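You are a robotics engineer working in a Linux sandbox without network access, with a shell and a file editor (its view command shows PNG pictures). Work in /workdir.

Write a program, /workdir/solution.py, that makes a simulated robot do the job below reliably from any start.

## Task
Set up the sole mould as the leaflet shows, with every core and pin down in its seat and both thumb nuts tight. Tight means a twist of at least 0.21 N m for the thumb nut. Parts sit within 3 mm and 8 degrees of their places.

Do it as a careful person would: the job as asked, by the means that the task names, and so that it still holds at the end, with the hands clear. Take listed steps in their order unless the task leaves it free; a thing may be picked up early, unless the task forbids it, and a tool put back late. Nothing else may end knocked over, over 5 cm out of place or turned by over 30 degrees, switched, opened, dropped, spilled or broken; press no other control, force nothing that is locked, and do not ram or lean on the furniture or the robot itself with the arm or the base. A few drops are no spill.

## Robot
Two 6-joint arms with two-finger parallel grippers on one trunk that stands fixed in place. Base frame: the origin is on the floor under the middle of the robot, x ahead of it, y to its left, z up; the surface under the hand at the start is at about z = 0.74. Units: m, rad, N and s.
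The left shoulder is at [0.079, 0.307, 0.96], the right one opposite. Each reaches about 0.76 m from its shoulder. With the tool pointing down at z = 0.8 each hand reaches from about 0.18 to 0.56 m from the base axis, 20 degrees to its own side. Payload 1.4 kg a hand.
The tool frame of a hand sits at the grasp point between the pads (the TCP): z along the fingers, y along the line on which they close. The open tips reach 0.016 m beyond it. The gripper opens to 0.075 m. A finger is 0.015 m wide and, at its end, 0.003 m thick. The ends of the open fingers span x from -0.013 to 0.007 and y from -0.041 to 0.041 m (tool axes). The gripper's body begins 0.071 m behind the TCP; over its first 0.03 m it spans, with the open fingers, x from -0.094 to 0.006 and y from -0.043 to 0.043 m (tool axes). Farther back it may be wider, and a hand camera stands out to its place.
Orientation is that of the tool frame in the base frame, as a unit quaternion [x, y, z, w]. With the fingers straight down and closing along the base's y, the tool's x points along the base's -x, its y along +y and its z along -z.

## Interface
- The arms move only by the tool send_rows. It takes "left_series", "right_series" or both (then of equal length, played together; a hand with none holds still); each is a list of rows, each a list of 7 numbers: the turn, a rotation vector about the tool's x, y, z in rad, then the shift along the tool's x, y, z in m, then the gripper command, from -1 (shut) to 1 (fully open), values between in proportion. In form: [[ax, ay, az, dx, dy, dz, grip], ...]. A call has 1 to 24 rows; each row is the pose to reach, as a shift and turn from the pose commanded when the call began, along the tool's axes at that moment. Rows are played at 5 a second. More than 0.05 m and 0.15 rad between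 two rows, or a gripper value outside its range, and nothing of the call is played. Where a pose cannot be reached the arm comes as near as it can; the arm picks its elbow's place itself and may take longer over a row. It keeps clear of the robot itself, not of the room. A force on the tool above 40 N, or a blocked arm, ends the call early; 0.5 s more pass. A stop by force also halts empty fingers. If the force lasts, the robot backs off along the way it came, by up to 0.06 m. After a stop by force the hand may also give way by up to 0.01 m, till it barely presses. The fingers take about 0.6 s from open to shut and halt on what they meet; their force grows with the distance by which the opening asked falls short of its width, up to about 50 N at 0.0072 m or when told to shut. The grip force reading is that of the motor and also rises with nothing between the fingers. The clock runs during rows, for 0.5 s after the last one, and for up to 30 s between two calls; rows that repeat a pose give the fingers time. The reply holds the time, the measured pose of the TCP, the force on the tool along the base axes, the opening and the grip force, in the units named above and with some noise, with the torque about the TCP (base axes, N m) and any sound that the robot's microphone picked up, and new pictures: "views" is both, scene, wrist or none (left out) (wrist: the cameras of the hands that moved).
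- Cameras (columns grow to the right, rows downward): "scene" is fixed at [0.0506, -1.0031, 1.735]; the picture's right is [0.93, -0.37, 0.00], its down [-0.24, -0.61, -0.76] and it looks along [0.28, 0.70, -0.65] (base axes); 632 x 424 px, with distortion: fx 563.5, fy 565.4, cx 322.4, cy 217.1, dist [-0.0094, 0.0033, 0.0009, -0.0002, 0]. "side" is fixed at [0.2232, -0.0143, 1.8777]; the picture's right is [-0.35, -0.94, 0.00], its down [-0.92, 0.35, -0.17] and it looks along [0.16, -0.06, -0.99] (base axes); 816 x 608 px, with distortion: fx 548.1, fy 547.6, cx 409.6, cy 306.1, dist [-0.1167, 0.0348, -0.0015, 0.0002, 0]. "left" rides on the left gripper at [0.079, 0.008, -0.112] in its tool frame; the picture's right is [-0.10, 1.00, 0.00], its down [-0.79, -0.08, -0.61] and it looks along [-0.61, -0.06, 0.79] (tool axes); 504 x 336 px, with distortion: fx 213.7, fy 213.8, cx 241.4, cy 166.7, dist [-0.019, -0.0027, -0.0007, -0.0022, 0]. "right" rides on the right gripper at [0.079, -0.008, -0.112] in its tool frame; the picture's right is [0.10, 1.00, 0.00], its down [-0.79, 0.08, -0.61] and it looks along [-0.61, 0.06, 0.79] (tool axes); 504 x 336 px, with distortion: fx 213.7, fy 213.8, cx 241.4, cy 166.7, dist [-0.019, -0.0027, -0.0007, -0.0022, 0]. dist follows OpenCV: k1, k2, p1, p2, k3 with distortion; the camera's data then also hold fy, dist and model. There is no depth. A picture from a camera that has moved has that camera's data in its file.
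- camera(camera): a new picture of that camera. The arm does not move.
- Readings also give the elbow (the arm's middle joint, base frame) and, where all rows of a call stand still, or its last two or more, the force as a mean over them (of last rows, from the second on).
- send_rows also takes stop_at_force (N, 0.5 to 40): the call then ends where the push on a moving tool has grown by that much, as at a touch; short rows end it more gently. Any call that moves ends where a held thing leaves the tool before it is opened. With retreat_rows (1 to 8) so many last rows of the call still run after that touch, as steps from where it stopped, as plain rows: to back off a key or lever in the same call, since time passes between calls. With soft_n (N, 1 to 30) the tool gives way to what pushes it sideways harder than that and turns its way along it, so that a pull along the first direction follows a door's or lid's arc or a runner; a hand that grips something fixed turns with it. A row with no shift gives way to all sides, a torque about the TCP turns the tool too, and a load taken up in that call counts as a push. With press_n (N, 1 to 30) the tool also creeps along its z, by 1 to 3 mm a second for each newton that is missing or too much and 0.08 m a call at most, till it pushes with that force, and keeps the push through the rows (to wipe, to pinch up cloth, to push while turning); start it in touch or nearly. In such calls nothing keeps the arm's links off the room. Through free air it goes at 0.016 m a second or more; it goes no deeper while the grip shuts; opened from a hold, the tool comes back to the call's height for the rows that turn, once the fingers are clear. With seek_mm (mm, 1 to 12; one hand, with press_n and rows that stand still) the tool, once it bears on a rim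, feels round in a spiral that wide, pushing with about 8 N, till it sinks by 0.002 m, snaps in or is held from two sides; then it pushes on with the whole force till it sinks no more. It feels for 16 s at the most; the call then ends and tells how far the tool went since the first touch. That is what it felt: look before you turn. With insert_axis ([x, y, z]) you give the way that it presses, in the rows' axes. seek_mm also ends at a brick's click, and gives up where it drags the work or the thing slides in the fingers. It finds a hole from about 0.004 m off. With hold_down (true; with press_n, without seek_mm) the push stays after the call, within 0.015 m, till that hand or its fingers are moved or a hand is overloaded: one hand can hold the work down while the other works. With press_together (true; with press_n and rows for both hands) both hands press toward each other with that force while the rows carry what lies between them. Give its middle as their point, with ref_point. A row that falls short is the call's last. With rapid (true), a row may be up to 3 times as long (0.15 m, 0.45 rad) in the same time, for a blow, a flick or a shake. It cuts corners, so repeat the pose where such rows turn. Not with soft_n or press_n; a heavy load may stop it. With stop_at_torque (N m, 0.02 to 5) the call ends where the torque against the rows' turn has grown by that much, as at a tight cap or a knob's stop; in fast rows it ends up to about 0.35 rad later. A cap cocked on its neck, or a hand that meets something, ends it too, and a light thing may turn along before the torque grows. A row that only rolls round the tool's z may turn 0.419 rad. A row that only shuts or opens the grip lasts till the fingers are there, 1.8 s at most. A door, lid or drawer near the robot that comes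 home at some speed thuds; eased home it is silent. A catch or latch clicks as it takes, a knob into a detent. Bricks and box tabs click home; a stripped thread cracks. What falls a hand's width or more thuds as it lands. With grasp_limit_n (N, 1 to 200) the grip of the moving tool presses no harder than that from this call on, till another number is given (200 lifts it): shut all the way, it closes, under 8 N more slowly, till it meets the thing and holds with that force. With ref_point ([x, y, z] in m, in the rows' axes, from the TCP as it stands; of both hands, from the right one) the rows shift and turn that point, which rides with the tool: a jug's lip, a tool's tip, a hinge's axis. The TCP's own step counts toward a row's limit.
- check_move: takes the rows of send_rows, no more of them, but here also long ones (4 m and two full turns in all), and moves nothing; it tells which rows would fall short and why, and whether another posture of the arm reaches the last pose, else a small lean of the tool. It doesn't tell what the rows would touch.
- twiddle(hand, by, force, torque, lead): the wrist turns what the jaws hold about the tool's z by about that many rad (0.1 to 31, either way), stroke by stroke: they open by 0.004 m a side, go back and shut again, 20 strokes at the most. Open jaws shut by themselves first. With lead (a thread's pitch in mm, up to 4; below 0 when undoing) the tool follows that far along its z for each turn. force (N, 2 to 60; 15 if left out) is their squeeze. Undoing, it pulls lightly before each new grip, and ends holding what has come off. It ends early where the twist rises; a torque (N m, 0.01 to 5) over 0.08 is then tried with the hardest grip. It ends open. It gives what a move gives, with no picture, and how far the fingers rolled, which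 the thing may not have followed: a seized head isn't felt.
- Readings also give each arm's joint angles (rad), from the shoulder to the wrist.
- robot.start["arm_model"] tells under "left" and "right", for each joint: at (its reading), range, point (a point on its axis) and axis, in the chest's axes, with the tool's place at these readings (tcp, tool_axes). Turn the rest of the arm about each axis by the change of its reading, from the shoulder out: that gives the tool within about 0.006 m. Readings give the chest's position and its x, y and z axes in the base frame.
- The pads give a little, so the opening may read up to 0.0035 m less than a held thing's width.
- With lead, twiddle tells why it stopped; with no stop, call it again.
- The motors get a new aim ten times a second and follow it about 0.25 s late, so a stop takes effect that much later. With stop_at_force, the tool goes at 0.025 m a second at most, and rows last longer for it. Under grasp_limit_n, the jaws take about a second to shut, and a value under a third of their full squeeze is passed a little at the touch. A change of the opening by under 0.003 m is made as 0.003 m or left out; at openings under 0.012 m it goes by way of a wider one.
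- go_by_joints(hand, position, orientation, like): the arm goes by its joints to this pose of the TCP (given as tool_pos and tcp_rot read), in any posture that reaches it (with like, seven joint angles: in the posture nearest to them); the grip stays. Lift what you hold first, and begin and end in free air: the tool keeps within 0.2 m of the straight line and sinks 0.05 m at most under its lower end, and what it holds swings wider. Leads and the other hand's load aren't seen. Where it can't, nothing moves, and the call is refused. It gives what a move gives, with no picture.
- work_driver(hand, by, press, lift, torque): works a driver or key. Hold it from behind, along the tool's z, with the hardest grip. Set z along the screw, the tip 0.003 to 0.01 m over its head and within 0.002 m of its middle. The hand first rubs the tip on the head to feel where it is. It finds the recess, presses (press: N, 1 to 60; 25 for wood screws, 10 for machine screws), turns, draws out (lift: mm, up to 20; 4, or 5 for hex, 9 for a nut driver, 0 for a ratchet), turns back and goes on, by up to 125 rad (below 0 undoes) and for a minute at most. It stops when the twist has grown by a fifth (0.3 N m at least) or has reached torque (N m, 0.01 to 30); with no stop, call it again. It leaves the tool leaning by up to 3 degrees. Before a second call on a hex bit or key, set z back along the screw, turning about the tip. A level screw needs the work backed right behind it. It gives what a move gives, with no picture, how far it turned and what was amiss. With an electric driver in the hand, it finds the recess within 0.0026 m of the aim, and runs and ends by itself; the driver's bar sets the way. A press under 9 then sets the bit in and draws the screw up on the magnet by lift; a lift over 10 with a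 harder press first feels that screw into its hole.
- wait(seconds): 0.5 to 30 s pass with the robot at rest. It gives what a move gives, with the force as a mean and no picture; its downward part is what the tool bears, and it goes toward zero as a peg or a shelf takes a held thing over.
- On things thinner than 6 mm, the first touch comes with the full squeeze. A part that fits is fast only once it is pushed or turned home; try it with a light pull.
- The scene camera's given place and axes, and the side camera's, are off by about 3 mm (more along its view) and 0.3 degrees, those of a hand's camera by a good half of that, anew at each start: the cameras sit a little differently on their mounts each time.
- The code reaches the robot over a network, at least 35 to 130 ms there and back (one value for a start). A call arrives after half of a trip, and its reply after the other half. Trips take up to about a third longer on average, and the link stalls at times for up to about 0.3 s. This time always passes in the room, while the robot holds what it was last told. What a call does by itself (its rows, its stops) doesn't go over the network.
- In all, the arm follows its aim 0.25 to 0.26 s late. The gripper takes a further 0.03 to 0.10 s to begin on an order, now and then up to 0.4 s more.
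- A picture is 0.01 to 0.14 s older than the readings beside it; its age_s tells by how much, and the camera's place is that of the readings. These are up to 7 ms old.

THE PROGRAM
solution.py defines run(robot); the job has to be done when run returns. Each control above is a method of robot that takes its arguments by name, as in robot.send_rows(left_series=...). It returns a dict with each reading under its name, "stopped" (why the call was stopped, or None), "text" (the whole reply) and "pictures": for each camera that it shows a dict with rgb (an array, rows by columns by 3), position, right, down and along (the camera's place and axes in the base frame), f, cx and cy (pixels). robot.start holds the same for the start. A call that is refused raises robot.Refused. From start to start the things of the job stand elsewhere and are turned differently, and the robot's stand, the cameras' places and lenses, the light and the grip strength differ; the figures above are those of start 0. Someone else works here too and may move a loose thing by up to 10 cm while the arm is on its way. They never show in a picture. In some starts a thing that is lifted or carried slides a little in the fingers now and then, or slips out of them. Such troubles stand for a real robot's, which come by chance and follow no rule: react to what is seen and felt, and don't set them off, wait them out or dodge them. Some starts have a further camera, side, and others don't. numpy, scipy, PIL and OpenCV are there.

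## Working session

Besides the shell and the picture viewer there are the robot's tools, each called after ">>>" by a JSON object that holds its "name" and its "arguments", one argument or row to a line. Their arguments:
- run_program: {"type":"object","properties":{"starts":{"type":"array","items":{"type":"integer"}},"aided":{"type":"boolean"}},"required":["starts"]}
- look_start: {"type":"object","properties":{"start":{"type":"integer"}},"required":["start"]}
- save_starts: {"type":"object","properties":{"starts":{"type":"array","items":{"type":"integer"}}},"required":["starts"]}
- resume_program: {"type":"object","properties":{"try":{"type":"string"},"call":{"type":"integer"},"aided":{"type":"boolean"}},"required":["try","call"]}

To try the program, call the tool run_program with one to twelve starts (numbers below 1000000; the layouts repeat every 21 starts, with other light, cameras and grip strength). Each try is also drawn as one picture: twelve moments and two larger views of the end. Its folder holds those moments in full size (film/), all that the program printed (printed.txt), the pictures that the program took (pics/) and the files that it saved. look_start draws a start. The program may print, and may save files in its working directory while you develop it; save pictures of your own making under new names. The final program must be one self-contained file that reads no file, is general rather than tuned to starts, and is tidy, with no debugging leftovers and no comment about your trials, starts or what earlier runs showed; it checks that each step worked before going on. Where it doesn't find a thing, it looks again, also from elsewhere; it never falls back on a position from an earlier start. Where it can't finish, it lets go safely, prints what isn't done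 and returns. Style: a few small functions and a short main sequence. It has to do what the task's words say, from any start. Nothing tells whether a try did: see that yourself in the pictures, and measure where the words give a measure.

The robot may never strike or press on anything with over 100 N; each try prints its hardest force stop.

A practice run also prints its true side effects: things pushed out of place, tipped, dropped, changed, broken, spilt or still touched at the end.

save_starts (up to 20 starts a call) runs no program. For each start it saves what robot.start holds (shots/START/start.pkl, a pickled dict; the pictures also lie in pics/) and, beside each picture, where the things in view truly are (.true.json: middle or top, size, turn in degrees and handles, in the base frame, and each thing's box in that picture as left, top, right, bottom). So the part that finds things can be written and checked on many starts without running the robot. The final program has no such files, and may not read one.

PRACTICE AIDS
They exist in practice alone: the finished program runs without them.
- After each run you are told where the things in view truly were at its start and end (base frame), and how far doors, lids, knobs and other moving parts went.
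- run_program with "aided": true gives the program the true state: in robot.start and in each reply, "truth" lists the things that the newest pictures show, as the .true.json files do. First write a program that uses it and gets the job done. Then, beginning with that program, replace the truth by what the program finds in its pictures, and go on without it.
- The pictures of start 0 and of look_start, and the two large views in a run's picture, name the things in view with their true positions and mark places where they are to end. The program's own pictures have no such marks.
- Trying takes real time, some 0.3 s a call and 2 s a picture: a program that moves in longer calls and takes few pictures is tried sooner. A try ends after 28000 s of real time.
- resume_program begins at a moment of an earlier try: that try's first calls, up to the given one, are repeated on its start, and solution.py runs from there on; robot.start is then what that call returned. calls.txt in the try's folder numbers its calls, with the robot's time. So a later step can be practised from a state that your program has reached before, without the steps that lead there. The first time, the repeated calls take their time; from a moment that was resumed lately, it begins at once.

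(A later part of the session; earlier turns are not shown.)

```bash
cd /workdir; ls; wc -l src/*.py; cat build.sh; cat src/kin.py src/log.py src/shapes.py
```

```text
build.sh
dev.py
ed.py
exp
kin0.py
old
pics
runs
shots
solution.py
src
start0
util.py
v
  165 src/arm.py
  387 src/job.py
  146 src/kin.py
   39 src/log.py
  110 src/plan.py
  152 src/shapes.py
  226 src/vision.py
  204 src/world.py
 1429 total
#!/bin/bash
cd /workdir
cat src/kin.py src/log.py src/shapes.py src/vision.py src/world.py src/arm.py src/plan.py src/job.py $1 > solution.py
python3 -c "import ast;ast.parse(open('solution.py').read())" && wc -l solution.py
"""Sets up the sole mould: cores, stamps, pins, bush, rings and thumb nuts, in the leaflet's order.

Parts are found by matching their outlines in the pictures. The same matches teach a Kalman filter how far each
hand lies from where it is read. The soft joints are driven with their friction and their load allowed for.
"""
from contextlib import suppress
from dataclasses import dataclass, replace
from functools import lru_cache
from itertools import product

import cv2
import numpy as np
from scipy import fft
from scipy.spatial.transform import Rotation

UP = np.array([0.0, 0.0, 1.0])
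DEG = np.pi / 180
TABLE = 0.74


class Trouble(Exception):
    """A step did not work."""


class Slip(Trouble):
    """The fingers have lost their hold."""


# ---------------------------------------------------------------- poses and kinematics

def rot(v):
    return cv2.Rodrigues(np.asarray(v, float))[0]


def rotvec(R):
    return Rotation.from_matrix(R).as_rotvec()


def pose(p=(0, 0, 0), R=np.eye(3)):
    T = np.eye(4)
    T[:3, :3], T[:3, 3] = R, p
    return T


def flat(x=0.0, y=0.0, z=0.0, yaw=0.0):
    return pose([x, y, z], rot(UP * yaw))


def yaw_of(T):
    return np.arctan2(T[1, 0], T[0, 0])


def inv(T):
    return pose(-T[:3, :3].T @ T[:3, 3], T[:3, :3].T)


def apply(T, points):
    return np.asarray(points, float) @ T[:3, :3].T + T[:3, 3]


def twist(x, centre):
    """The motion of a shift x[:3] and a turn x[3:] about a centre."""
    R = rot(x[3:])
    return pose(centre + x[:3] - R @ centre, R)


def difference(A, B):
    """The shift and turn, in the base frame, from pose B to pose A."""
    return np.r_[A[:3, 3] - B[:3, 3], rotvec(A[:3, :3] @ B[:3, :3].T)]


def lever(offset):
    """Refers a small shift and turn to a point that lies this far off."""
    M = np.eye(6)
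    M[:3, 3:] = np.cross(np.eye(3), offset).T
    return M


def tool_turn(heading, lean):
    """Tool axes with level jaws: the fingers lean from straight down toward the heading."""
    return rot([0, 0, heading]) @ rot([0, np.pi - lean, 0])


SIDE = {"left": 1, "right": -1}
UPPER, FORE, FORE_BEND = 0.264, np.hypot(0.245, 0.06), np.arctan2(0.06, 0.245)
LINKS = np.array([[0.06, 0.3, 0.96], [0.02, 0, 0], [0, 0, UPPER], [0.245, 0, 0.06], [0.074, 0, 0], [0, 0, 0]])
AXES = np.eye(3)[[2, 1, 1, 1, 2, 0]]
FLANGE = pose([0.1663, 0, -0.044], rot([0, np.pi / 2, 0]))
Q_MIN = np.array([-2.0, -1.5, -0.98, -1.535, -1.535, -2.059])  # a straighter elbow shakes
Q_MAX = np.array([2.0, 2.05, 1.48, 1.535, 1.535, 2.059])


def joints_from_reading(hand, angles):
    a, s = angles, SIDE[hand]
    return np.array([-s * a[0], a[1], a[3] - np.pi / 2, a[4], s * (a[5] - np.pi / 2), -s * a[6]])


def joint_frames(hand, q):
    T, frames = np.eye(4), []
    for link, axis, angle in zip(LINKS * [1, SIDE[hand], 1], AXES, q):
        T = T @ pose(link, rot(axis * angle))
        frames.append(T)
    return np.array(frames)


def forward(hand, q):
    return joint_frames(hand, q)[-1] @ FLANGE


def inverse(hand, T):
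    """Joint angles for a tool pose; the elbow comes out straight where the pose is too far off."""
    W = T @ inv(FLANGE)
    p = W[:3, 3] - LINKS[0] * [1, SIDE[hand], 1]
    yaw = np.arctan2(p[1], p[0])
    R = rot([0, 0, -yaw]) @ W[:3, :3]
    pitch = np.arctan2(-R[2, 0], R[0, 0])
    r = np.hypot(p[0], p[1]) - LINKS[1, 0] - LINKS[4, 0] * np.cos(pitch)
    z = p[2] + LINKS[4, 0] * np.sin(pitch)
    bend = np.arccos(np.clip((r * r + z * z - UPPER ** 2 - FORE ** 2) / (2 * UPPER * FORE), -1, 1))
    shoulder = np.arctan2(r, z) - np.arctan2(FORE * np.sin(bend), UPPER + FORE * np.cos(bend))
    elbow = bend - np.pi / 2 + FORE_BEND
    swing = np.arcsin(np.clip(R[1, 0], -1, 1))
    return np.array([yaw, shoulder, elbow, pitch - shoulder - elbow, swing, np.arctan2(-R[1, 2], R[1, 1])])


def leeway(q):
    """How far the joints are from the nearest end of their range."""
    return min(np.min(q - Q_MIN), np.min(Q_MAX - q))


def jacobian(hand, q, point):
    """Columns: how each joint shifts a point that rides with the tool, and turns the tool."""
    frames = joint_frames(hand, q)
    axes = np.einsum("kij,kj->ki", frames[:, :3, :3], AXES)
    return np.vstack([np.cross(axes, point - frames[:, :3, 3]).T, axes.T])


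def read_joints(hand, reply):
    """The joint angles, refined by the finer readings of the tool and the elbow."""
    q = joints_from_reading(hand, reply[hand + "_joint angles"])
    T, elbow = forward(hand, q), joint_frames(hand, q)[2, :3, 3]
    read = pose(reply[hand + "_tool_pos"], Rotation.from_quat(reply[hand + "_tcp_rot"]).as_matrix())
    A = np.vstack([np.eye(6), jacobian(hand, q, T[:3, 3]), jacobian(hand, q, elbow)[:3] * [1, 1, 0, 0, 0, 0]])
    b = np.r_[np.zeros(6), difference(read, T), reply[hand + "_elbow"] - elbow]
    weight = np.repeat([1, 1, 5, 1, 5], 3)
    return q + np.linalg.lstsq(A * weight[:, None], b * weight, rcond=None)[0]


import pickle
import time as _time
_LOG = []


class Logged:
    def __init__(self, robot):
        self._r = robot
        self.start = robot.start
        self.Refused = robot.Refused
        self._f = open("log.pkl", "wb")
        self.count = 0
        self.note("start", {}, robot.start)

    def note(self, name, args, reply=None):
        pickle.dump((name, args, reply, self.count), self._f)
        self._f.flush()

    def __getattr__(self, name):
        fn = getattr(self._r, name)

        def call(**args):
            reply = fn(**args)
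            self.count += 1
            self.note(name, args, reply)
            return reply
        return call


def logged(robot):
    _LOG.append(Logged(robot))
    return _LOG[-1]


def note(name, **args):
    if _LOG:
        _LOG[-1].note(name, args)


# ---------------------------------------------------------------- the parts

def curve(mm):
    """A smooth closed outline along control points in millimetres."""
    p = np.reshape(mm, (-1, 2)) / 1000
    t = np.arange(4)[:, None, None] / 4
    weights = [(1 - t) ** 3, 3 * t ** 3 - 6 * t ** 2 + 4, -3 * t ** 3 + 3 * t ** 2 + 3 * t + 1, t ** 3]
    return sum(w / 6 * np.roll(p, 1 - k, 0) for k, w in enumerate(weights)).swapaxes(0, 1).reshape(-1, 2)


def circle(radius, x=0.0, y=0.0):
    """A round outline, from millimetres."""
    a = np.linspace(0, 2 * np.pi, 16 if radius < 8 else 32, endpoint=False)
    return (np.c_[np.cos(a), np.sin(a)] * radius + [x, y]) / 1000


def box(width, length, corner, x=0.0, y=0.0):
    """A box outline with round corners, from millimetres."""
    a = np.linspace(0, np.pi / 2, 5) + np.arange(4)[:, None] * np.pi / 2
    signs = np.array([[[1, 1]], [[-1, 1]], [[-1, -1]], [[1, -1]]])
    arcs = np.dstack([np.cos(a), np.sin(a)]) * corner + signs * [width / 2 - corner, length / 2 - corner]
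    sides = [np.linspace(p, q, int(np.hypot(*(q - p)) / 4) + 3)[1:-1] for p, q in zip(arcs[:, -1], np.roll(arcs[:, 0], -1, 0))]
    return (np.vstack([np.vstack(pair) for pair in zip(arcs, sides)]) + [x, y]) / 1000


def mirrored(outline):
    return (outline * [-1, 1])[::-1]


def lifted(outline, z):
    return np.c_[outline, np.full(len(outline), z)]


@dataclass
class Layer:
    """A slab of a part. Its ink is a mix of colours that is higher inside the outlines than outside.
    Without walls only the rim of its top face is looked for."""
    outlines: list
    bottom: float
    top: float
    ink: tuple
    walls: bool = True

    def __post_init__(self):
        rows = []
        for line in self.outlines:
            along = lifted(np.roll(line, -1, 0) - np.roll(line, 1, 0), 0) / 2
            out = np.cross(along, UP) / np.linalg.norm(along, axis=1)[:, None]
            up, rise = UP + 0 * out, (self.top - self.bottom) / 7
            lines = [(self.top, along, out, up, -up)]
            if self.walls:
                faces = out + np.roll(out, 1, 0), out + np.roll(out, -1, 0)
                lines = [(self.top, along, out + up, up, out), (self.bottom, along, out - up, -up, out)]
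                lines += [(self.bottom + rise * (k + 0.5), up * rise, out, *faces) for k in range(7)]
            rows += [np.hstack([lifted(line, z), step, away, self.ink + 0 * out, a, b]) for z, step, away, a, b in lines]
        self.samples = np.vstack(rows)

    def contour(self, eye):
        """Edges as seen from a point: rows of place, step along the edge, outward direction and ink."""
        s = self.samples
        ray = eye - s[:, :3]
        return s[((ray * s[:, 12:15]).sum(1) > 0) != ((ray * s[:, 15:]).sum(1) > 0), :12]

    def mirrored(self):
        return replace(self, outlines=[mirrored(line) for line in self.outlines])

    def shifted(self, by):
        return replace(self, outlines=[line + by[:2] for line in self.outlines], bottom=self.bottom + by[2], top=self.top + by[2])


@dataclass(eq=False)
class Kind:
    """A sort of part, in its own frame: the origin is under its middle and y points to the toe."""
    layers: list
    grips: tuple = ()       # x, y, heading of the hand, width between the jaws
    tips: float = 0.0       # height of the fingertips on it
    depth: float = 0.0      # how far it goes down after it has met its seat
    mass: float = 0.0
    round: bool = False
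    lead: tuple = (0, 0, 0)  # the point that meets the seat first
    twin: bool = False      # its mirror image looks much like it
    match: float = 0.58     # the share of its outline that has to show where it is expected

    def mirrored(self):
        grips = tuple((-x, y, np.pi - heading, width) for x, y, heading, width in self.grips)
        return replace(self, layers=[layer.mirrored() for layer in self.layers], grips=grips)


def across(x, y, heading, width):
    """The two grips at a place, from millimetres and degrees."""
    return tuple((x / 1000, y / 1000, (heading + half) * DEG, width / 1000) for half in (0, 180))


def all_round(width):
    return sum((across(0, 0, heading, width) for heading in range(0, 180, 15)), ())


def both_sides(*outlines):
    return [*outlines, *map(mirrored, outlines)]


UNSEEN, DARK, WARM, COOL = (0, 0, 0), (-0.33, -0.33, -0.33), (0.7, 0, -0.7), (-0.7, 0, 0.7)
GREY, SILVER, BLACK, SOOT = (0.9, -1.2, 0.3), (1.0, -0.3, 0), (0.2, -1.0, 0.3), (-0.9, -0.1, 0.3)
SOLE_X, STUD_Y, PLATE_TOP, RING_TOP, STUD_TOP = 68.9, -102.2, 0.032, 0.012, 0.0245
SOLE = curve([-0.2, -82.4, 9.6, -80.9, 18.5, -76.4, 25.4, -69.3, 29.9, -60.6, 31.1, -50.9, 30.9, -41.2, 30.7, -31.7,
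              29.9, -22.2, 31.1, -12.7, 31.8, -3.2, 32, 6.3, 32.6, 15.8, 36.5, 24.6, 38.8, 33.9, 38.5, 43.6, 39, 53.1,
              38, 62.7, 33.8, 71.5, 27.5, 78.8, 19.6, 84.4, 10.8, 88.5, 1.5, 91, -8.1, 91.9, -17.9, 91.9, -27.2, 88.4,
              -33.7, 80.9, -37.3, 71.6, -38.5, 62, -38.8, 52.4, -38.4, 42.8, -38.7, 33.3, -36.1, 24, -32.4, 15.1,
              -31.9, 5.6, -31.9, -4, -30.4, -13.5, -25.9, -22.5, -29.2, -31.9, -31.2, -41.3, -31, -50.9, -30, -60.5,
              -25.4, -69.3, -18.5, -76.3, -10, -80.7])
RING_RIM = curve([0, -119.9, 11, -116.3, 17.5, -106.9, 16.8, -95.5, 23.6, -87.1, 32.5, -80.7, 38.5, -71.7, 42.8, -61.7,
                  43.7, -50.8, 43.8, -40.2, 43.1, -29.6, 43, -19, 44.3, -8.5, 44.8, 2.1, 44.9, 12.7, 49.2, 22.5,
                  51.4, 33.1, 51.2, 44, 51.7, 54.7, 50.6, 65.5, 46.3, 75.5, 41.3, 84.9, 45.3, 95.4, 47.1, 107.3,
                  37.9, 116, 25.8, 116.1, 18.4, 106.8, 8.5, 103, -2.2, 105, -12.9, 105, -23.8, 104.3, -33.6, 99.7,
                  -41.5, 92.6, -46.8, 83.4, -50, 73.4, -51.3, 62.9, -51.5, 52.3, -51.1, 41.8, -51.3, 31.2, -48.3, 21.1,
                  -44.8, 11.1, -44.5, 0.2, -44.7, -10.5, -40, -20.5, -42.1, -31.3, -44.1, -41.8, -43.6, -52.4,
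                  -42.5, -62.9, -38.2, -72.3, -32.4, -80.8, -23.6, -87.1, -16.8, -95.4, -17.4, -107.1, -11, -116.3])
HEEL_RIM = curve([0, -19.8, 8, -18.1, 14.9, -13.6, 19.2, -6.5, 20.2, 1.5, 20, 7.9, 20.1, 14.8, 19.5, 18, 15.8, 18.3,
                  7.9, 18.2, 0, 18.3, -7.9, 18.2, -15.8, 18.3, -19.5, 18, -20.1, 14.8, -20, 7.9, -20.2, 1.5,
                  -19.2, -6.5, -14.9, -13.6, -8, -18.1])
TOE_RIM = curve([0, -26.8, 10.8, -26.7, 19.7, -26.8, 24.4, -26.4, 26.6, -20.9, 27, -11.8, 27.2, -2, 26.8, 6.9,
                 21.6, 15.2, 13.5, 20.8, 4, 25.5, -5.9, 26.9, -15, 27.4, -21.7, 23.7, -26.1, 15, -26.7, 4.9,
                 -26.6, -4.9, -26.6, -13.8, -26.1, -20.6, -24.4, -26.5, -18.7, -26.8, -9.8, -26.7])

PLATE = Kind([
    Layer([box(280.4, 256.5, 9)], 0, PLATE_TOP, GREY, False),
    Layer(both_sides(SOLE + [SOLE_X / 1000, 0], box(20.8, 5, 0.3, 18.4, -24.1)), 0.0324, 0.0324, DARK, False),
    Layer(both_sides(circle(3.72, SOLE_X - 20, 7.8), circle(3.72, SOLE_X + 20, 7.8), circle(6.85, SOLE_X, -18.2))
          + [circle(7.11, 0, -24.1)], PLATE_TOP, PLATE_TOP, DARK, False),
    Layer(both_sides(circle(4, SOLE_X, STUD_Y), circle(4.5, SOLE_X + 32.2, 101.7)), PLATE_TOP, PLATE_TOP + STUD_TOP, UNSEEN)],
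    match=0.45)
RACK = Kind([
    Layer([box(74.3, 170.4, 4)], 0, 0.02, WARM, False),
    Layer(both_sides(circle(6.9, 20, -62), circle(3.8, 20, -18), circle(3.8, 20, 22)) + [circle(7.1, 0, 64)], 0.02, 0.02, DARK, False)],
    match=0.45)
HEEL = Kind([Layer([HEEL_RIM], 0.002, 0.021, WARM)], across(0, 6, 90, 41) + across(0, 0, 0, 38), 0.01, 0.006, 0.22)
TOE = Kind([Layer([TOE_RIM], 0.002, 0.019, WARM)], across(0, -3, 90, 55) + across(-8, 0, 0, 54) + across(-1.5, -4.5, 128, 60.5),
           0.009, 0.006, 0.41, twin=True)
STAMP = Kind([Layer([circle(8.2)], 0.0145, 0.029, WARM), Layer([circle(6.5)], 0.002, 0.0145, WARM)],
             all_round(17), 0.017, 0.014, 0.045, True)
PIN = Kind([Layer([circle(5.65)], 0.0145, 0.03, SOOT), Layer([circle(3.5)], 0.0015, 0.0145, DARK)],
           all_round(12), 0.017, 0.014, 0.02, True)
BUSH = Kind([Layer([circle(13)], 0.028, 0.028, COOL, False), Layer([circle(3.5)], 0.028, 0.028, DARK, False),
             Layer([circle(13)], 0.014, 0.028, UNSEEN), Layer([circle(6.8)], 0.002, 0.014, UNSEEN)],
            all_round(26), 0.017, 0.014, 0.08, True)
RING = Kind([Layer([RING_RIM, SOLE[::-1], circle(4.6, 0, STUD_Y)[::-1], circle(5.2, 32.2, 101.7)[::-1]],
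                   0, RING_TOP, SILVER, False)],
            across(37.3, -14, 86, 13), 0.0025, STUD_TOP, 0.27, False, (0, STUD_Y / 1000, 0))
NUT = Kind([Layer([circle(14.4)], 0.004, 0.015, BLACK), Layer([circle(8.5)], 0, 0.004, BLACK),
            Layer([circle(4)], 0.015, 0.015, DARK, False)], all_round(29.5), 0.004, 0.005, 0.045, True)
```

```bash
cd /workdir; cat src/vision.py src/world.py
```

```text
# ---------------------------------------------------------------- pictures

CELL = 0.0025
GRID = np.stack(np.meshgrid(0.12 + np.arange(336) * CELL, -0.72 + np.arange(576) * CELL, indexing="ij"), -1)


class View:
    """A picture with its lens, the pose of its camera and the pixels that the hand blocks."""

    def __init__(self, picture):
        self.rgb = cv2.GaussianBlur(np.float32(picture["rgb"]), (0, 0), 0.6)
        self.f = np.array([picture["f"], picture.get("fy", picture["f"])])
        self.c = np.array([picture["cx"], picture["cy"]])
        self.dist = np.array(picture.get("dist", np.zeros(5)), float)
        axes = np.array([picture["right"], picture["down"], picture["along"]]).T
        self.T = pose(picture["position"], Rotation.from_matrix(axes).as_matrix())
        self.blocked = np.zeros(self.rgb.shape[:2], np.uint8)

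    def project(self, points):
        local = apply(inv(self.T), points)
        xy = local[..., :2] / np.maximum(local[..., 2:], np.linalg.norm(local[..., :2], axis=-1, keepdims=True) / 2 + 1e-6)
        x, y = xy[..., 0], xy[..., 1]
        r2 = x * x + y * y
        k1, k2, p1, p2, k3 = self.dist
        radial = 1 + r2 * (k1 + r2 * (k2 + r2 * k3))
        u = x * radial + 2 * p1 * x * y + p2 * (r2 + 2 * x * x)
        v = y * radial + p1 * (r2 + 2 * y * y) + 2 * p2 * x * y
        return np.stack([u, v], -1) * self.f + self.c

    def cover(self, layers, T):
        """The pixels that a part covers."""
        mask = np.zeros_like(self.blocked)
        for layer in layers:
            for z in np.linspace(layer.bottom, layer.top, 9 * (layer.top > layer.bottom)):
                polygons = [np.int32(self.project(apply(T, lifted(line, z))) * 8) for line in layer.outlines]
                cv2.fillPoly(mask, polygons, 1, shift=3)
        return mask

    def edges(self, layers, T, floor=0.0):
        """The edges of a part that this view would show, in the base frame."""
        found = []
        for layer in layers:
            if layer.ink != UNSEEN:
                edges = moved(layer.contour(apply(inv(T), self.T[:3, 3])), T)
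                edges = edges[edges[:, 2] > floor]
                others = [other for other in layers if other is not layer and other.walls and (layer.walls or other.top > layer.top)]
                found.append(self.outside(edges, self.cover(others, T)) if others else edges)
        return np.vstack(found)

    def outside(self, edges, mask):
        return edges[lookup(mask, self.project(edges[:, :3]), 0) == 0]


def moved(edges, T):
    return np.hstack([apply(T, edges[:, :3]), edges[:, 3:6] @ T[:3, :3].T, edges[:, 6:9] @ T[:3, :3].T, edges[:, 9:]])


def lookup(image, pixels, outside=1):
    u, v = np.rint(pixels[..., 0]).astype(int), np.rint(pixels[..., 1]).astype(int)
    inside = (u >= 3) & (v >= 3) & (u < image.shape[1] - 3) & (v < image.shape[0] - 3)
    return np.where(inside, image[v * inside, u * inside], outside)


def grown(mask, pixels):
    return cv2.dilate(mask, cv2.getStructuringElement(cv2.MORPH_ELLIPSE, (2 * pixels + 1,) * 2))


def edge_pixels(view, edges):
    """Pixel, outward normal and length in pixels of each edge."""
    at = view.project(edges[:, :3])
    step = (view.project(edges[:, :3] + edges[:, 3:6] * 0.1) - at) * 10
    length = np.linalg.norm(step, axis=1) + 1e-9
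    normal = step[:, ::-1] * [1, -1] / length[:, None]
    out = view.project(edges[:, :3] + edges[:, 6:9] * 1e-4) - at
    return at, normal * np.sign((normal * out).sum(1))[:, None], np.minimum(length, 4)


def find_edges(view, at, normal, ink, reach):
    """Offset along each normal to where the ink falls off most, and how clear that edge is."""
    offsets = np.arange(-reach - 1.5, reach + 1.6, 0.5)
    line = np.float32(at[:, None] + normal[:, None] * offsets[:, None])
    colours = cv2.remap(view.rgb, line, None, cv2.INTER_CUBIC, borderMode=cv2.BORDER_REPLICATE)
    level = (colours * ink[:, None]).sum(2)
    fall = level[:, :-4] - level[:, 4:]
    clear = fall / (colours.mean(2)[:, 2:-2] + 25)
    peak = (fall[:, 1:-1] >= fall[:, :-2]) & (fall[:, 1:-1] > fall[:, 2:]) & (lookup(view.blocked, line[:, 3:-3]) == 0)
    offsets, clear = offsets[3:-3], np.where(peak, clear[:, 1:-1], 0)
    best = np.argmax(clear / (1 + (offsets / reach) ** 2), 1)
    rows = np.arange(len(at))
    a, b, c = (fall[rows, best + k] for k in range(3))
    shift = np.clip(0.25 * (a - c) / np.minimum(a - 2 * b + c, -1e-6), -0.25, 0.25)
    return offsets[best] + shift, np.clip((clear[rows, best] - 0.03) / 0.09, 0, 1)


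@dataclass
class Fit:
    """How edges have to move to lie on a picture."""
    motion: np.ndarray      # shift and turn about the centre of the fit
    info: np.ndarray        # how firmly the picture tells that motion
    share: float = 0.0      # the part of the edges in view that matches
    length: float = 0.0     # pixels of edge in view


def fit_edges(view, edges, centre, spread, reaches=(6, 4, 3, 2, 2), guess=None):
    """Moves the edges onto the picture. The columns of spread are the motions to be expected."""
    x = np.r_[np.zeros(spread.shape[1]) if guess is None else guess, 0]
    fit = Fit(np.zeros(6), np.zeros((6, 6)))
    for reach in reaches:
        now = moved(edges, twist(spread @ x[:-1], centre))
        now = now[lookup(view.blocked, view.project(now[:, :3])) == 0]
        if len(now) < 5:
            return Fit(np.zeros(6), np.zeros((6, 6)))
        at, normal, size = edge_pixels(view, now)
        offset, clear = find_edges(view, at, normal, now[:, 9:], reach)
        slope = ((view.project(now[:, :3] + np.eye(3)[:, None] * 1e-5) - at) * normal).sum(2).T * 1e5
        blur = np.full(len(at), 0.25)  # the last unknown: all edges seem to lie a little farther out or in
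        J = np.c_[slope, np.cross(now[:, :3] - centre, slope), blur]
        A, dx = np.c_[J[:, :6] @ spread, blur], 0 * x
        for width in (reach, reach / 2, reach / 4):
            weight = size * clear / (1 + ((offset - A @ dx) / width) ** 2) ** 2
            dx = np.linalg.solve(A.T * weight @ A + np.eye(len(x)), A.T @ (weight * offset) - x)
        x[:-1] += dx[:-1]
        match = (clear > 0.2) / (1 + (offset - A @ dx) ** 4 / 0.4)
        H = J.T * weight @ J
        info = H[:6, :6] - np.outer(H[6, :6], H[6, :6]) / (H[6, 6] + 1)
        fit = Fit(spread @ x[:-1], info, size @ match / size.sum(), size.sum())
    return fit


def search_edges(view, edges, centre, spread, tries=4000):
    """Like fit_edges, from farther off: many motions are scored and the best ones refined."""
    at, normal, _ = edge_pixels(view, edges)
    near = np.flatnonzero(np.all(np.abs(at - view.c) < view.c + 20, 1))
    if len(near) < 5:
        return Fit(np.zeros(6), np.zeros((6, 6)))
    near = near[::len(near) // 150 + 1]
    guesses = np.random.default_rng(0).uniform(-2, 2, (tries, spread.shape[1]))
    motions = guesses @ spread.T
    points = np.einsum("kij,nj->kni", Rotation.from_rotvec(motions[:, 3:]).as_matrix(), edges[near, :3] - centre)
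    at = view.project(points + centre + motions[:, None, :3])
    soft = cv2.GaussianBlur(view.rgb, (0, 0), 1.5)
    inner, outer = (cv2.remap(soft, np.float32(at + k * normal[near]), None, cv2.INTER_LINEAR) for k in (-2, 2))
    fall = ((inner - outer) * edges[near, 9:]).sum(2) / ((inner + outer).mean(2) / 2 + 25)
    score = (np.clip(fall, -0.05, 0.15) * (lookup(view.blocked, at) == 0)).sum(1)
    fits = [fit_edges(view, edges, centre, spread, guess=guesses[k]) for k in np.argsort(-score)[:8]]
    return max(fits, key=lambda fit: fit.share ** 2 * fit.length)


def ink_slopes(view, ink, z):
    """The picture laid flat at a height: for each cell the way that an ink falls off, as a complex number."""
    at = view.project(np.dstack([GRID, np.full(GRID.shape[:2], z)]))
    soft = cv2.GaussianBlur(cv2.remap(view.rgb, np.float32(at), None, cv2.INTER_LINEAR), (0, 0), 1.0)
    dx, dy = np.gradient(soft @ np.float32(ink))
    slope = -(dx + 1j * dy) / (soft.mean(2) + 25) * (grown(np.uint8(lookup(view.blocked, at)), 2) == 0)
    return np.complex64(slope / (np.abs(slope) + 0.04))


def likely_poses(view, layers, rest, allowed, count=5):
    """The poses, over the whole table, at which the outline of a part in this resting pose shows best."""
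    edges = np.vstack([moved(layer.contour(apply(inv(rest), [0.01, 0.02, 9])), rest) for layer in layers])
    inks = {tuple(ink) for ink in edges[:, 9:]} - {UNSEEN}
    spectra = {ink: fft.fft2(ink_slopes(view, ink, np.median(edges[:, 2]))) for ink in inks}
    place, out = edges[:, 0] + 1j * edges[:, 1], (edges[:, 6] + 1j * edges[:, 7]) * np.linalg.norm(edges[:, 3:6], axis=1)
    yaws = np.linspace(0, 2 * np.pi, 4 * int(np.abs(place).max() / CELL / 2 + 3), endpoint=False)
    scores = []
    for turn in np.exp(1j * yaws):
        cells = np.rint(place * turn / CELL)
        total = 0
        for ink, spectrum in spectra.items():
            pattern, own = np.zeros_like(spectrum), np.all(edges[:, 9:] == ink, 1)
            np.add.at(pattern, (cells[own].real.astype(int), cells[own].imag.astype(int)), out[own] * turn)
            total = total + spectrum * fft.fft2(pattern).conj()
        scores.append(fft.ifft2(total).real * allowed)
    scores, poses = np.array(scores), []
    for _ in range(count):
        k, i, j = np.unravel_index(np.argmax(scores), scores.shape)
        poses.append(flat(*GRID[i, j], 0, yaws[k]) @ rest)
        alike = np.cos(yaws - yaws[k]) > (0.8 if np.ptp(np.abs(place[:16])) > 1e-4 else -2)
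        scores[alike, max(i - 5, 0):i + 6, max(j - 5, 0):j + 6] = 0
    return poses


def refine(view, layers, T, spread):
    """The pose near T at which a part matches the picture best, and the last fit."""
    for reaches in ((6, 4, 3), (3, 2, 2)):
        fit = fit_edges(view, view.edges(layers, T), T[:3, 3], spread, reaches)
        T = twist(fit.motion, T[:3, 3]) @ T
    return T, fit


FINGER = np.array([[-45.5, 0, -45], [-17.7, 0, 0.4], [-4.45, 0, 15.1], [5.9, 0, 15.25], [6.95, 2.3, 14.75],
                   [7.1, 7.1, -12.55], [7.35, 21.95, -49], [7, 27, -64], [-60, 27, -75], [-70, 0, -75]]) / 1000


def finger_edges(opening):
    """The edges of the fingers that their own camera shows, in the tool frame."""
    rows = []
    for side in (1, -1):
        corners = (FINGER + [0, opening / 2, 0]) * [1, side, 1]
        outward = [[0, -side, 0]] * 3 + [UP] + [[0, side, 0]] * 2
        for a, b, out, count in zip(corners, corners[1:], outward, (12, 6, 3, 2, 10, 16)):
            rows += [np.r_[a + (b - a) * (k + 0.5) / count, (b - a) / count, out, DARK] for k in range(count)]
    return np.array(rows)


def hand_mask(view, tool, opening):
    """The pixels that a hand covers in its own camera."""
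    mask = np.zeros_like(view.blocked)
    finger = FINGER + [0, opening / 2, 0]
    body = np.array([[0.007, opening / 2 + 0.027, -0.06], [0, 0.05, -0.073], [-0.06, 0.06, -0.075], [0, 0.05, -0.11]])
    pieces = finger[1:6], finger[[0, 1, 5, 6, 7, 8, 9]], np.vstack([body, body * [1, -1, 1]])
    for points, side in product(pieces, (1, -1)):
        pixels = view.project(apply(tool, points * [1, side, 1]))
        cv2.fillConvexPoly(mask, cv2.convexHull(np.int32(np.rint(pixels))), 1)
    return grown(mask, 2)


def true_mount(view, given, opening):
    """Where a camera truly sits on its hand, from the fingers in its picture."""
    view.T = given
    view.blocked[int(0.69 * len(view.blocked)):] = 1
    spread = np.diag(np.repeat([0.002, 0.003], 3))
    fit = fit_edges(view, finger_edges(opening), given[:3, 3], spread, (14, 10, 6, 3, 2, 2))
    return inv(twist(fit.motion, given[:3, 3])) @ given if fit.share > 0.4 else given


# ---------------------------------------------------------------- what lies where

PLANAR = np.eye(6)[:, [0, 1, 5]]
SCATTER = np.diag(np.repeat([0.0006, 0.002], 3) ** 2)
ARM_DOUBT = np.r_[7, 10, 10, [30] * 3, [12] * 12, 7, 7, 2, 6, 6, [0.7] * 3, [2] * 3, [1] * 6, [0.6] * 3, [2] * 3] / 1000


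@dataclass(eq=False)
class Thing:
    """A part or its seat, placed relative to a parent: the plate, the rack, an arm, or None for the table."""
    name: str
    kind: Kind
    parent: object = None
    local: np.ndarray = None
    hole: object = None         # its seat in the rack
    slots: np.ndarray = None    # its unknowns in the filter

    @property
    def known(self):
        return self.local is not None and getattr(self.parent, "known", True)

    @property
    def T(self):
        return self.local if self.parent is None else self.parent.T @ self.local

    @property
    def place(self):
        return self.T[:3, 3]


def list_seats(plate, rack):
    """The seats on the plate, in the leaflet's order."""
    def seat(name, kind, x, y, sunk, racked=None):
        hole = racked and Thing(name, kind, rack, flat(*np.divide(racked, 1000), 0.006))
        return Thing(name, kind, plate, flat(x / 1000, y / 1000, PLATE_TOP - sunk), hole)

    def handed(kind, side):
        return kind if side > 0 else kind.mirrored()

    sides = (("left", -1), ("right", 1))
    return [
        *(seat(f"{name} heel core", HEEL, s * SOLE_X, -53.7, HEEL.depth) for name, s in sides),
        *(seat(f"{name} toe core", handed(TOE, s), s * SOLE_X, 53, TOE.depth) for name, s in sides),
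        *(seat(f"{name} size stamp", STAMP, s * SOLE_X, -18.2, STAMP.depth, (20 * s, -62)) for name, s in sides),
        *(seat(f"{which} strap pin of the {name} sole", PIN, s * SOLE_X + 20 * k, 7.8, PIN.depth, (20 * k, 2 + 20 * s))
          for (name, s), (which, k) in product(sides, sides)),
        seat("sprue bush", BUSH, 0, -24.1, BUSH.depth, (0, 64)),
        *(seat(f"{name} ring", handed(RING, s), s * SOLE_X, 0, 0) for name, s in sides),
        *(seat(f"{name} thumb nut", NUT, s * SOLE_X, STUD_Y, NUT.depth - STUD_TOP) for name, s in sides)]


class World:
    """The things, and one Kalman filter over their places on the table and the errors of both arms."""

    def __init__(self, robot):
        self.robot = robot
        self.plate, self.rack = Thing("plate", PLATE), Thing("pin rack", RACK)
        self.seats = list_seats(self.plate, self.rack)
        self.parts = [replace(seat.hole, hole=seat.hole) if seat.hole else Thing(seat.name, seat.kind) for seat in self.seats]
        self.things = [self.plate, self.rack, *self.parts]
        self.arms = [Arm(self, hand, np.arange(len(ARM_DOUBT)) + k * len(ARM_DOUBT)) for k, hand in enumerate(SIDE)]
        for k, thing in enumerate(self.things):
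            thing.slots = 2 * len(ARM_DOUBT) + 3 * k + np.arange(3)
        self.P = np.diag(np.r_[ARM_DOUBT, ARM_DOUBT, np.zeros(3 * len(self.things))] ** 2)

    def blur(self, slots, keep, noise):
        self.P[slots] *= keep
        self.P[:, slots] *= keep
        self.P[np.ix_(slots, slots)] += noise

    def put(self, thing, T, doubt=0.005):
        """Notes that a thing lies free, about there."""
        thing.parent, thing.local = None, T
        self.blur(thing.slots, 0, np.diag([doubt, doubt, 0 if thing.kind.round else doubt * 5]) ** 2)

    def known(self):
        return [thing for thing in self.things if thing.known]

    def floor(self, point):
        """The height of the plate, the rack or the table at a point."""
        for thing in (self.plate, self.rack):
            slab = thing.kind.layers[0]
            if thing.known and np.all(np.abs(apply(inv(thing.T), point)[:2]) < slab.outlines[0].max(0)):
                return TABLE + slab.top
        return TABLE

    def edges(self, view, thing, covers):
        """The edges of a thing and of what stands in it, without those that other things may hide."""
        found = []
        for member in self.known():
            if thing in (member, member.parent):
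                others = [mask for other, mask in covers.items() if other not in (member, member.parent)]
                edges = view.edges(member.kind.layers, member.T, self.floor(member.place) * (member is not thing))
                found.append(view.outside(edges, sum(others, 0 * view.blocked)))
        return np.vstack(found)

    def covers(self, view):
        return {thing: grown(view.cover(thing.kind.layers, thing.T), 2) for thing in self.known()}

    def relation(self, arm, thing, scatter=1 / 16):
        """How the filter's unknowns move a thing as a hand sees it, and the spread of that motion."""
        tool, A = arm.model(arm.q, arm.play)
        H = np.zeros((6, len(self.P)))
        H[:, arm.slots], H[:, thing.slots] = -lever(thing.place - tool[:3, 3]) @ A, PLANAR
        rest = H[:, arm.slots[-6:]]
        return H, H @ self.P @ H.T + rest @ SCATTER @ rest.T * scatter

    def correct(self, dx):
        for arm in self.arms:
            arm.errors += dx[arm.slots]
        for thing in self.known():
            if thing.parent is None:
                thing.local = twist(PLANAR @ dx[thing.slots], thing.place) @ thing.local

    def learn(self, arm, thing, fit):
        """Takes in where a hand's camera has shown a thing."""
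        info, dx = fit.info / 4, np.zeros(len(self.P))
        in_tool = inv(arm.T) @ twist(fit.motion, thing.place) @ thing.T
        surprise = fit.motion @ np.linalg.solve(np.eye(6) + info @ self.relation(arm, thing)[1], info) @ fit.motion
        if surprise > 30 and thing is self.plate:
            self.blur(arm.slots[-6:], 1, SCATTER * 9)
        elif surprise > 30:
            self.put(thing, thing.T)
        note("learn", thing=thing.name, surprise=surprise, share=fit.share, length=fit.length, motion=fit.motion)  # dev
        for _ in range(2):
            H, S = self.relation(arm, thing)
            gain = self.P @ H.T @ np.linalg.solve(np.eye(6) + info @ S, info)
            step = gain @ (difference(arm.T @ in_tool, thing.T) + H @ dx) - dx
            self.correct(step)
            dx += step
        drop = gain @ H @ self.P
        self.P -= (drop + drop.T) / 2

    def sight(self, arm, view, thing, covers):
        """Looks for a thing where it should be, and learns from it. Tells whether it is there."""
        edges, S = self.edges(view, thing, covers), self.relation(arm, thing)[1]
        at, _, size = edge_pixels(view, edges)
        enough = np.clip(0.45 * size.sum(), 40, 200)
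        if size @ (lookup(view.blocked, at) == 0) < enough:
            return False
        fit = fit_edges(view, edges, thing.place, 2 * np.linalg.cholesky(S))
        if fit.share < thing.kind.match or S[3, 3] > 0.01 ** 2:
            wider = np.linalg.cholesky(self.relation(arm, thing, 16)[1])
            fit = max(fit, search_edges(view, edges, thing.place, wider), key=lambda f: f.share ** 2 * f.length)
        if fit.share < thing.kind.match or fit.length < 0.8 * enough:
            note("miss", thing=thing.name, share=fit.share, length=fit.length)  # dev
            return False
        self.learn(arm, thing, fit)
        view.T = arm.T @ arm.mount
        return True

    def look(self, arm):
        """Takes a picture with a hand and learns from it. Gives the view and the things that it confirms."""
        view = arm.picture()
        covers = self.covers(view)
        near = [thing for thing in self.known() if thing.parent is None and covers[thing].any()
                and np.linalg.norm(thing.place - view.T[:3, 3]) < 0.5]
        seen = [thing for thing in near if self.sight(arm, view, thing, covers)]
        note("look", hand=arm.hand, tool=arm.T, cam=view.T, opening=arm.opening, seen=[t.name for t in seen], held=arm.held and arm.held.name,  # dev
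             things={t.name: t.T for t in self.known()}, q=arm.q, aim=arm.aim)  # dev
        return view, seen

    def heights(self, without=()):
        """How high the things stand over each cell of the table, with a margin round them."""
        top = np.full(GRID.shape[:2], TABLE, np.float32)
        for thing in set(self.known()) - set(without):
            for layer in thing.kind.layers:
                rims = [apply(thing.T, lifted(line, layer.top)) for line in layer.outlines]
                cells = [np.int32((rim[:, :2] - GRID[0, 0]) / CELL * 8)[:, ::-1] for rim in rims]
                top = np.maximum(top, cv2.fillPoly(0 * top, cells, float(rims[0][:, 2].max()), shift=3))
        return grown(top, 1)

    def detect(self, view, thing, tilt, within):
        """Searches a whole picture for a thing that lies on the table. Gives the poses that match it."""
        members = [part for part in self.parts if part.parent is thing]
        heights, eye = self.heights([thing, *members]), view.T[:3, 3]
        layers = thing.kind.layers + [layer.shifted(part.local[:3, 3]) for part in members for layer in part.kind.layers]
        allowed = (heights < TABLE + 0.001) & (np.hypot(np.linalg.norm(GRID - eye[:2], axis=2), eye[2] - TABLE) < within)
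        spread = np.diag([0.005, 0.005, 0.002 + tilt / 5, tilt, tilt, 0.15])
        found = matches(view, layers, likely_poses(view, layers, flat(z=TABLE), allowed), spread)
        note("detect", thing=thing.name, T=found[0][1], score=found[0][0])  # dev
        return [flat(*eye + (T[:3, 3] - eye) * (TABLE - eye[2]) / (T[2, 3] - eye[2]), yaw_of(T))
                for score, T in found if score > thing.kind.match + 0.16 and height_at(heights, T[:3, 3]) < TABLE + 0.001]


def height_at(heights, points):
    return lookup(heights, ((points[..., :2] - GRID[0, 0]) / CELL)[..., ::-1], TABLE)


def matches(view, layers, poses, spread):
    """The poses, refined and scored, the best first. A part that is much out of sight scores less."""
    scored = []
    for T, fit in (refine(view, layers, T, spread) for T in poses):
        whole = edge_pixels(view, view.edges(layers, T))[2].sum()
        scored.append((fit.share * min(1.0, fit.length / whole / 0.6), T))
    return sorted(scored, key=lambda match: -match[0])


def may_be_twin(view, kind, T):
    """Tells whether the toe core at a pose could be that of the other foot."""
    poses, spread = [T @ flat(yaw=k * np.pi / 2) for k in range(4)], np.diag([0.003, 0.003, 0.002, 0.005, 0.005, 0.15])
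    return matches(view, kind.mirrored().layers, poses, spread)[0][0] > matches(view, kind.layers, [T], spread)[0][0] - 0.08
```

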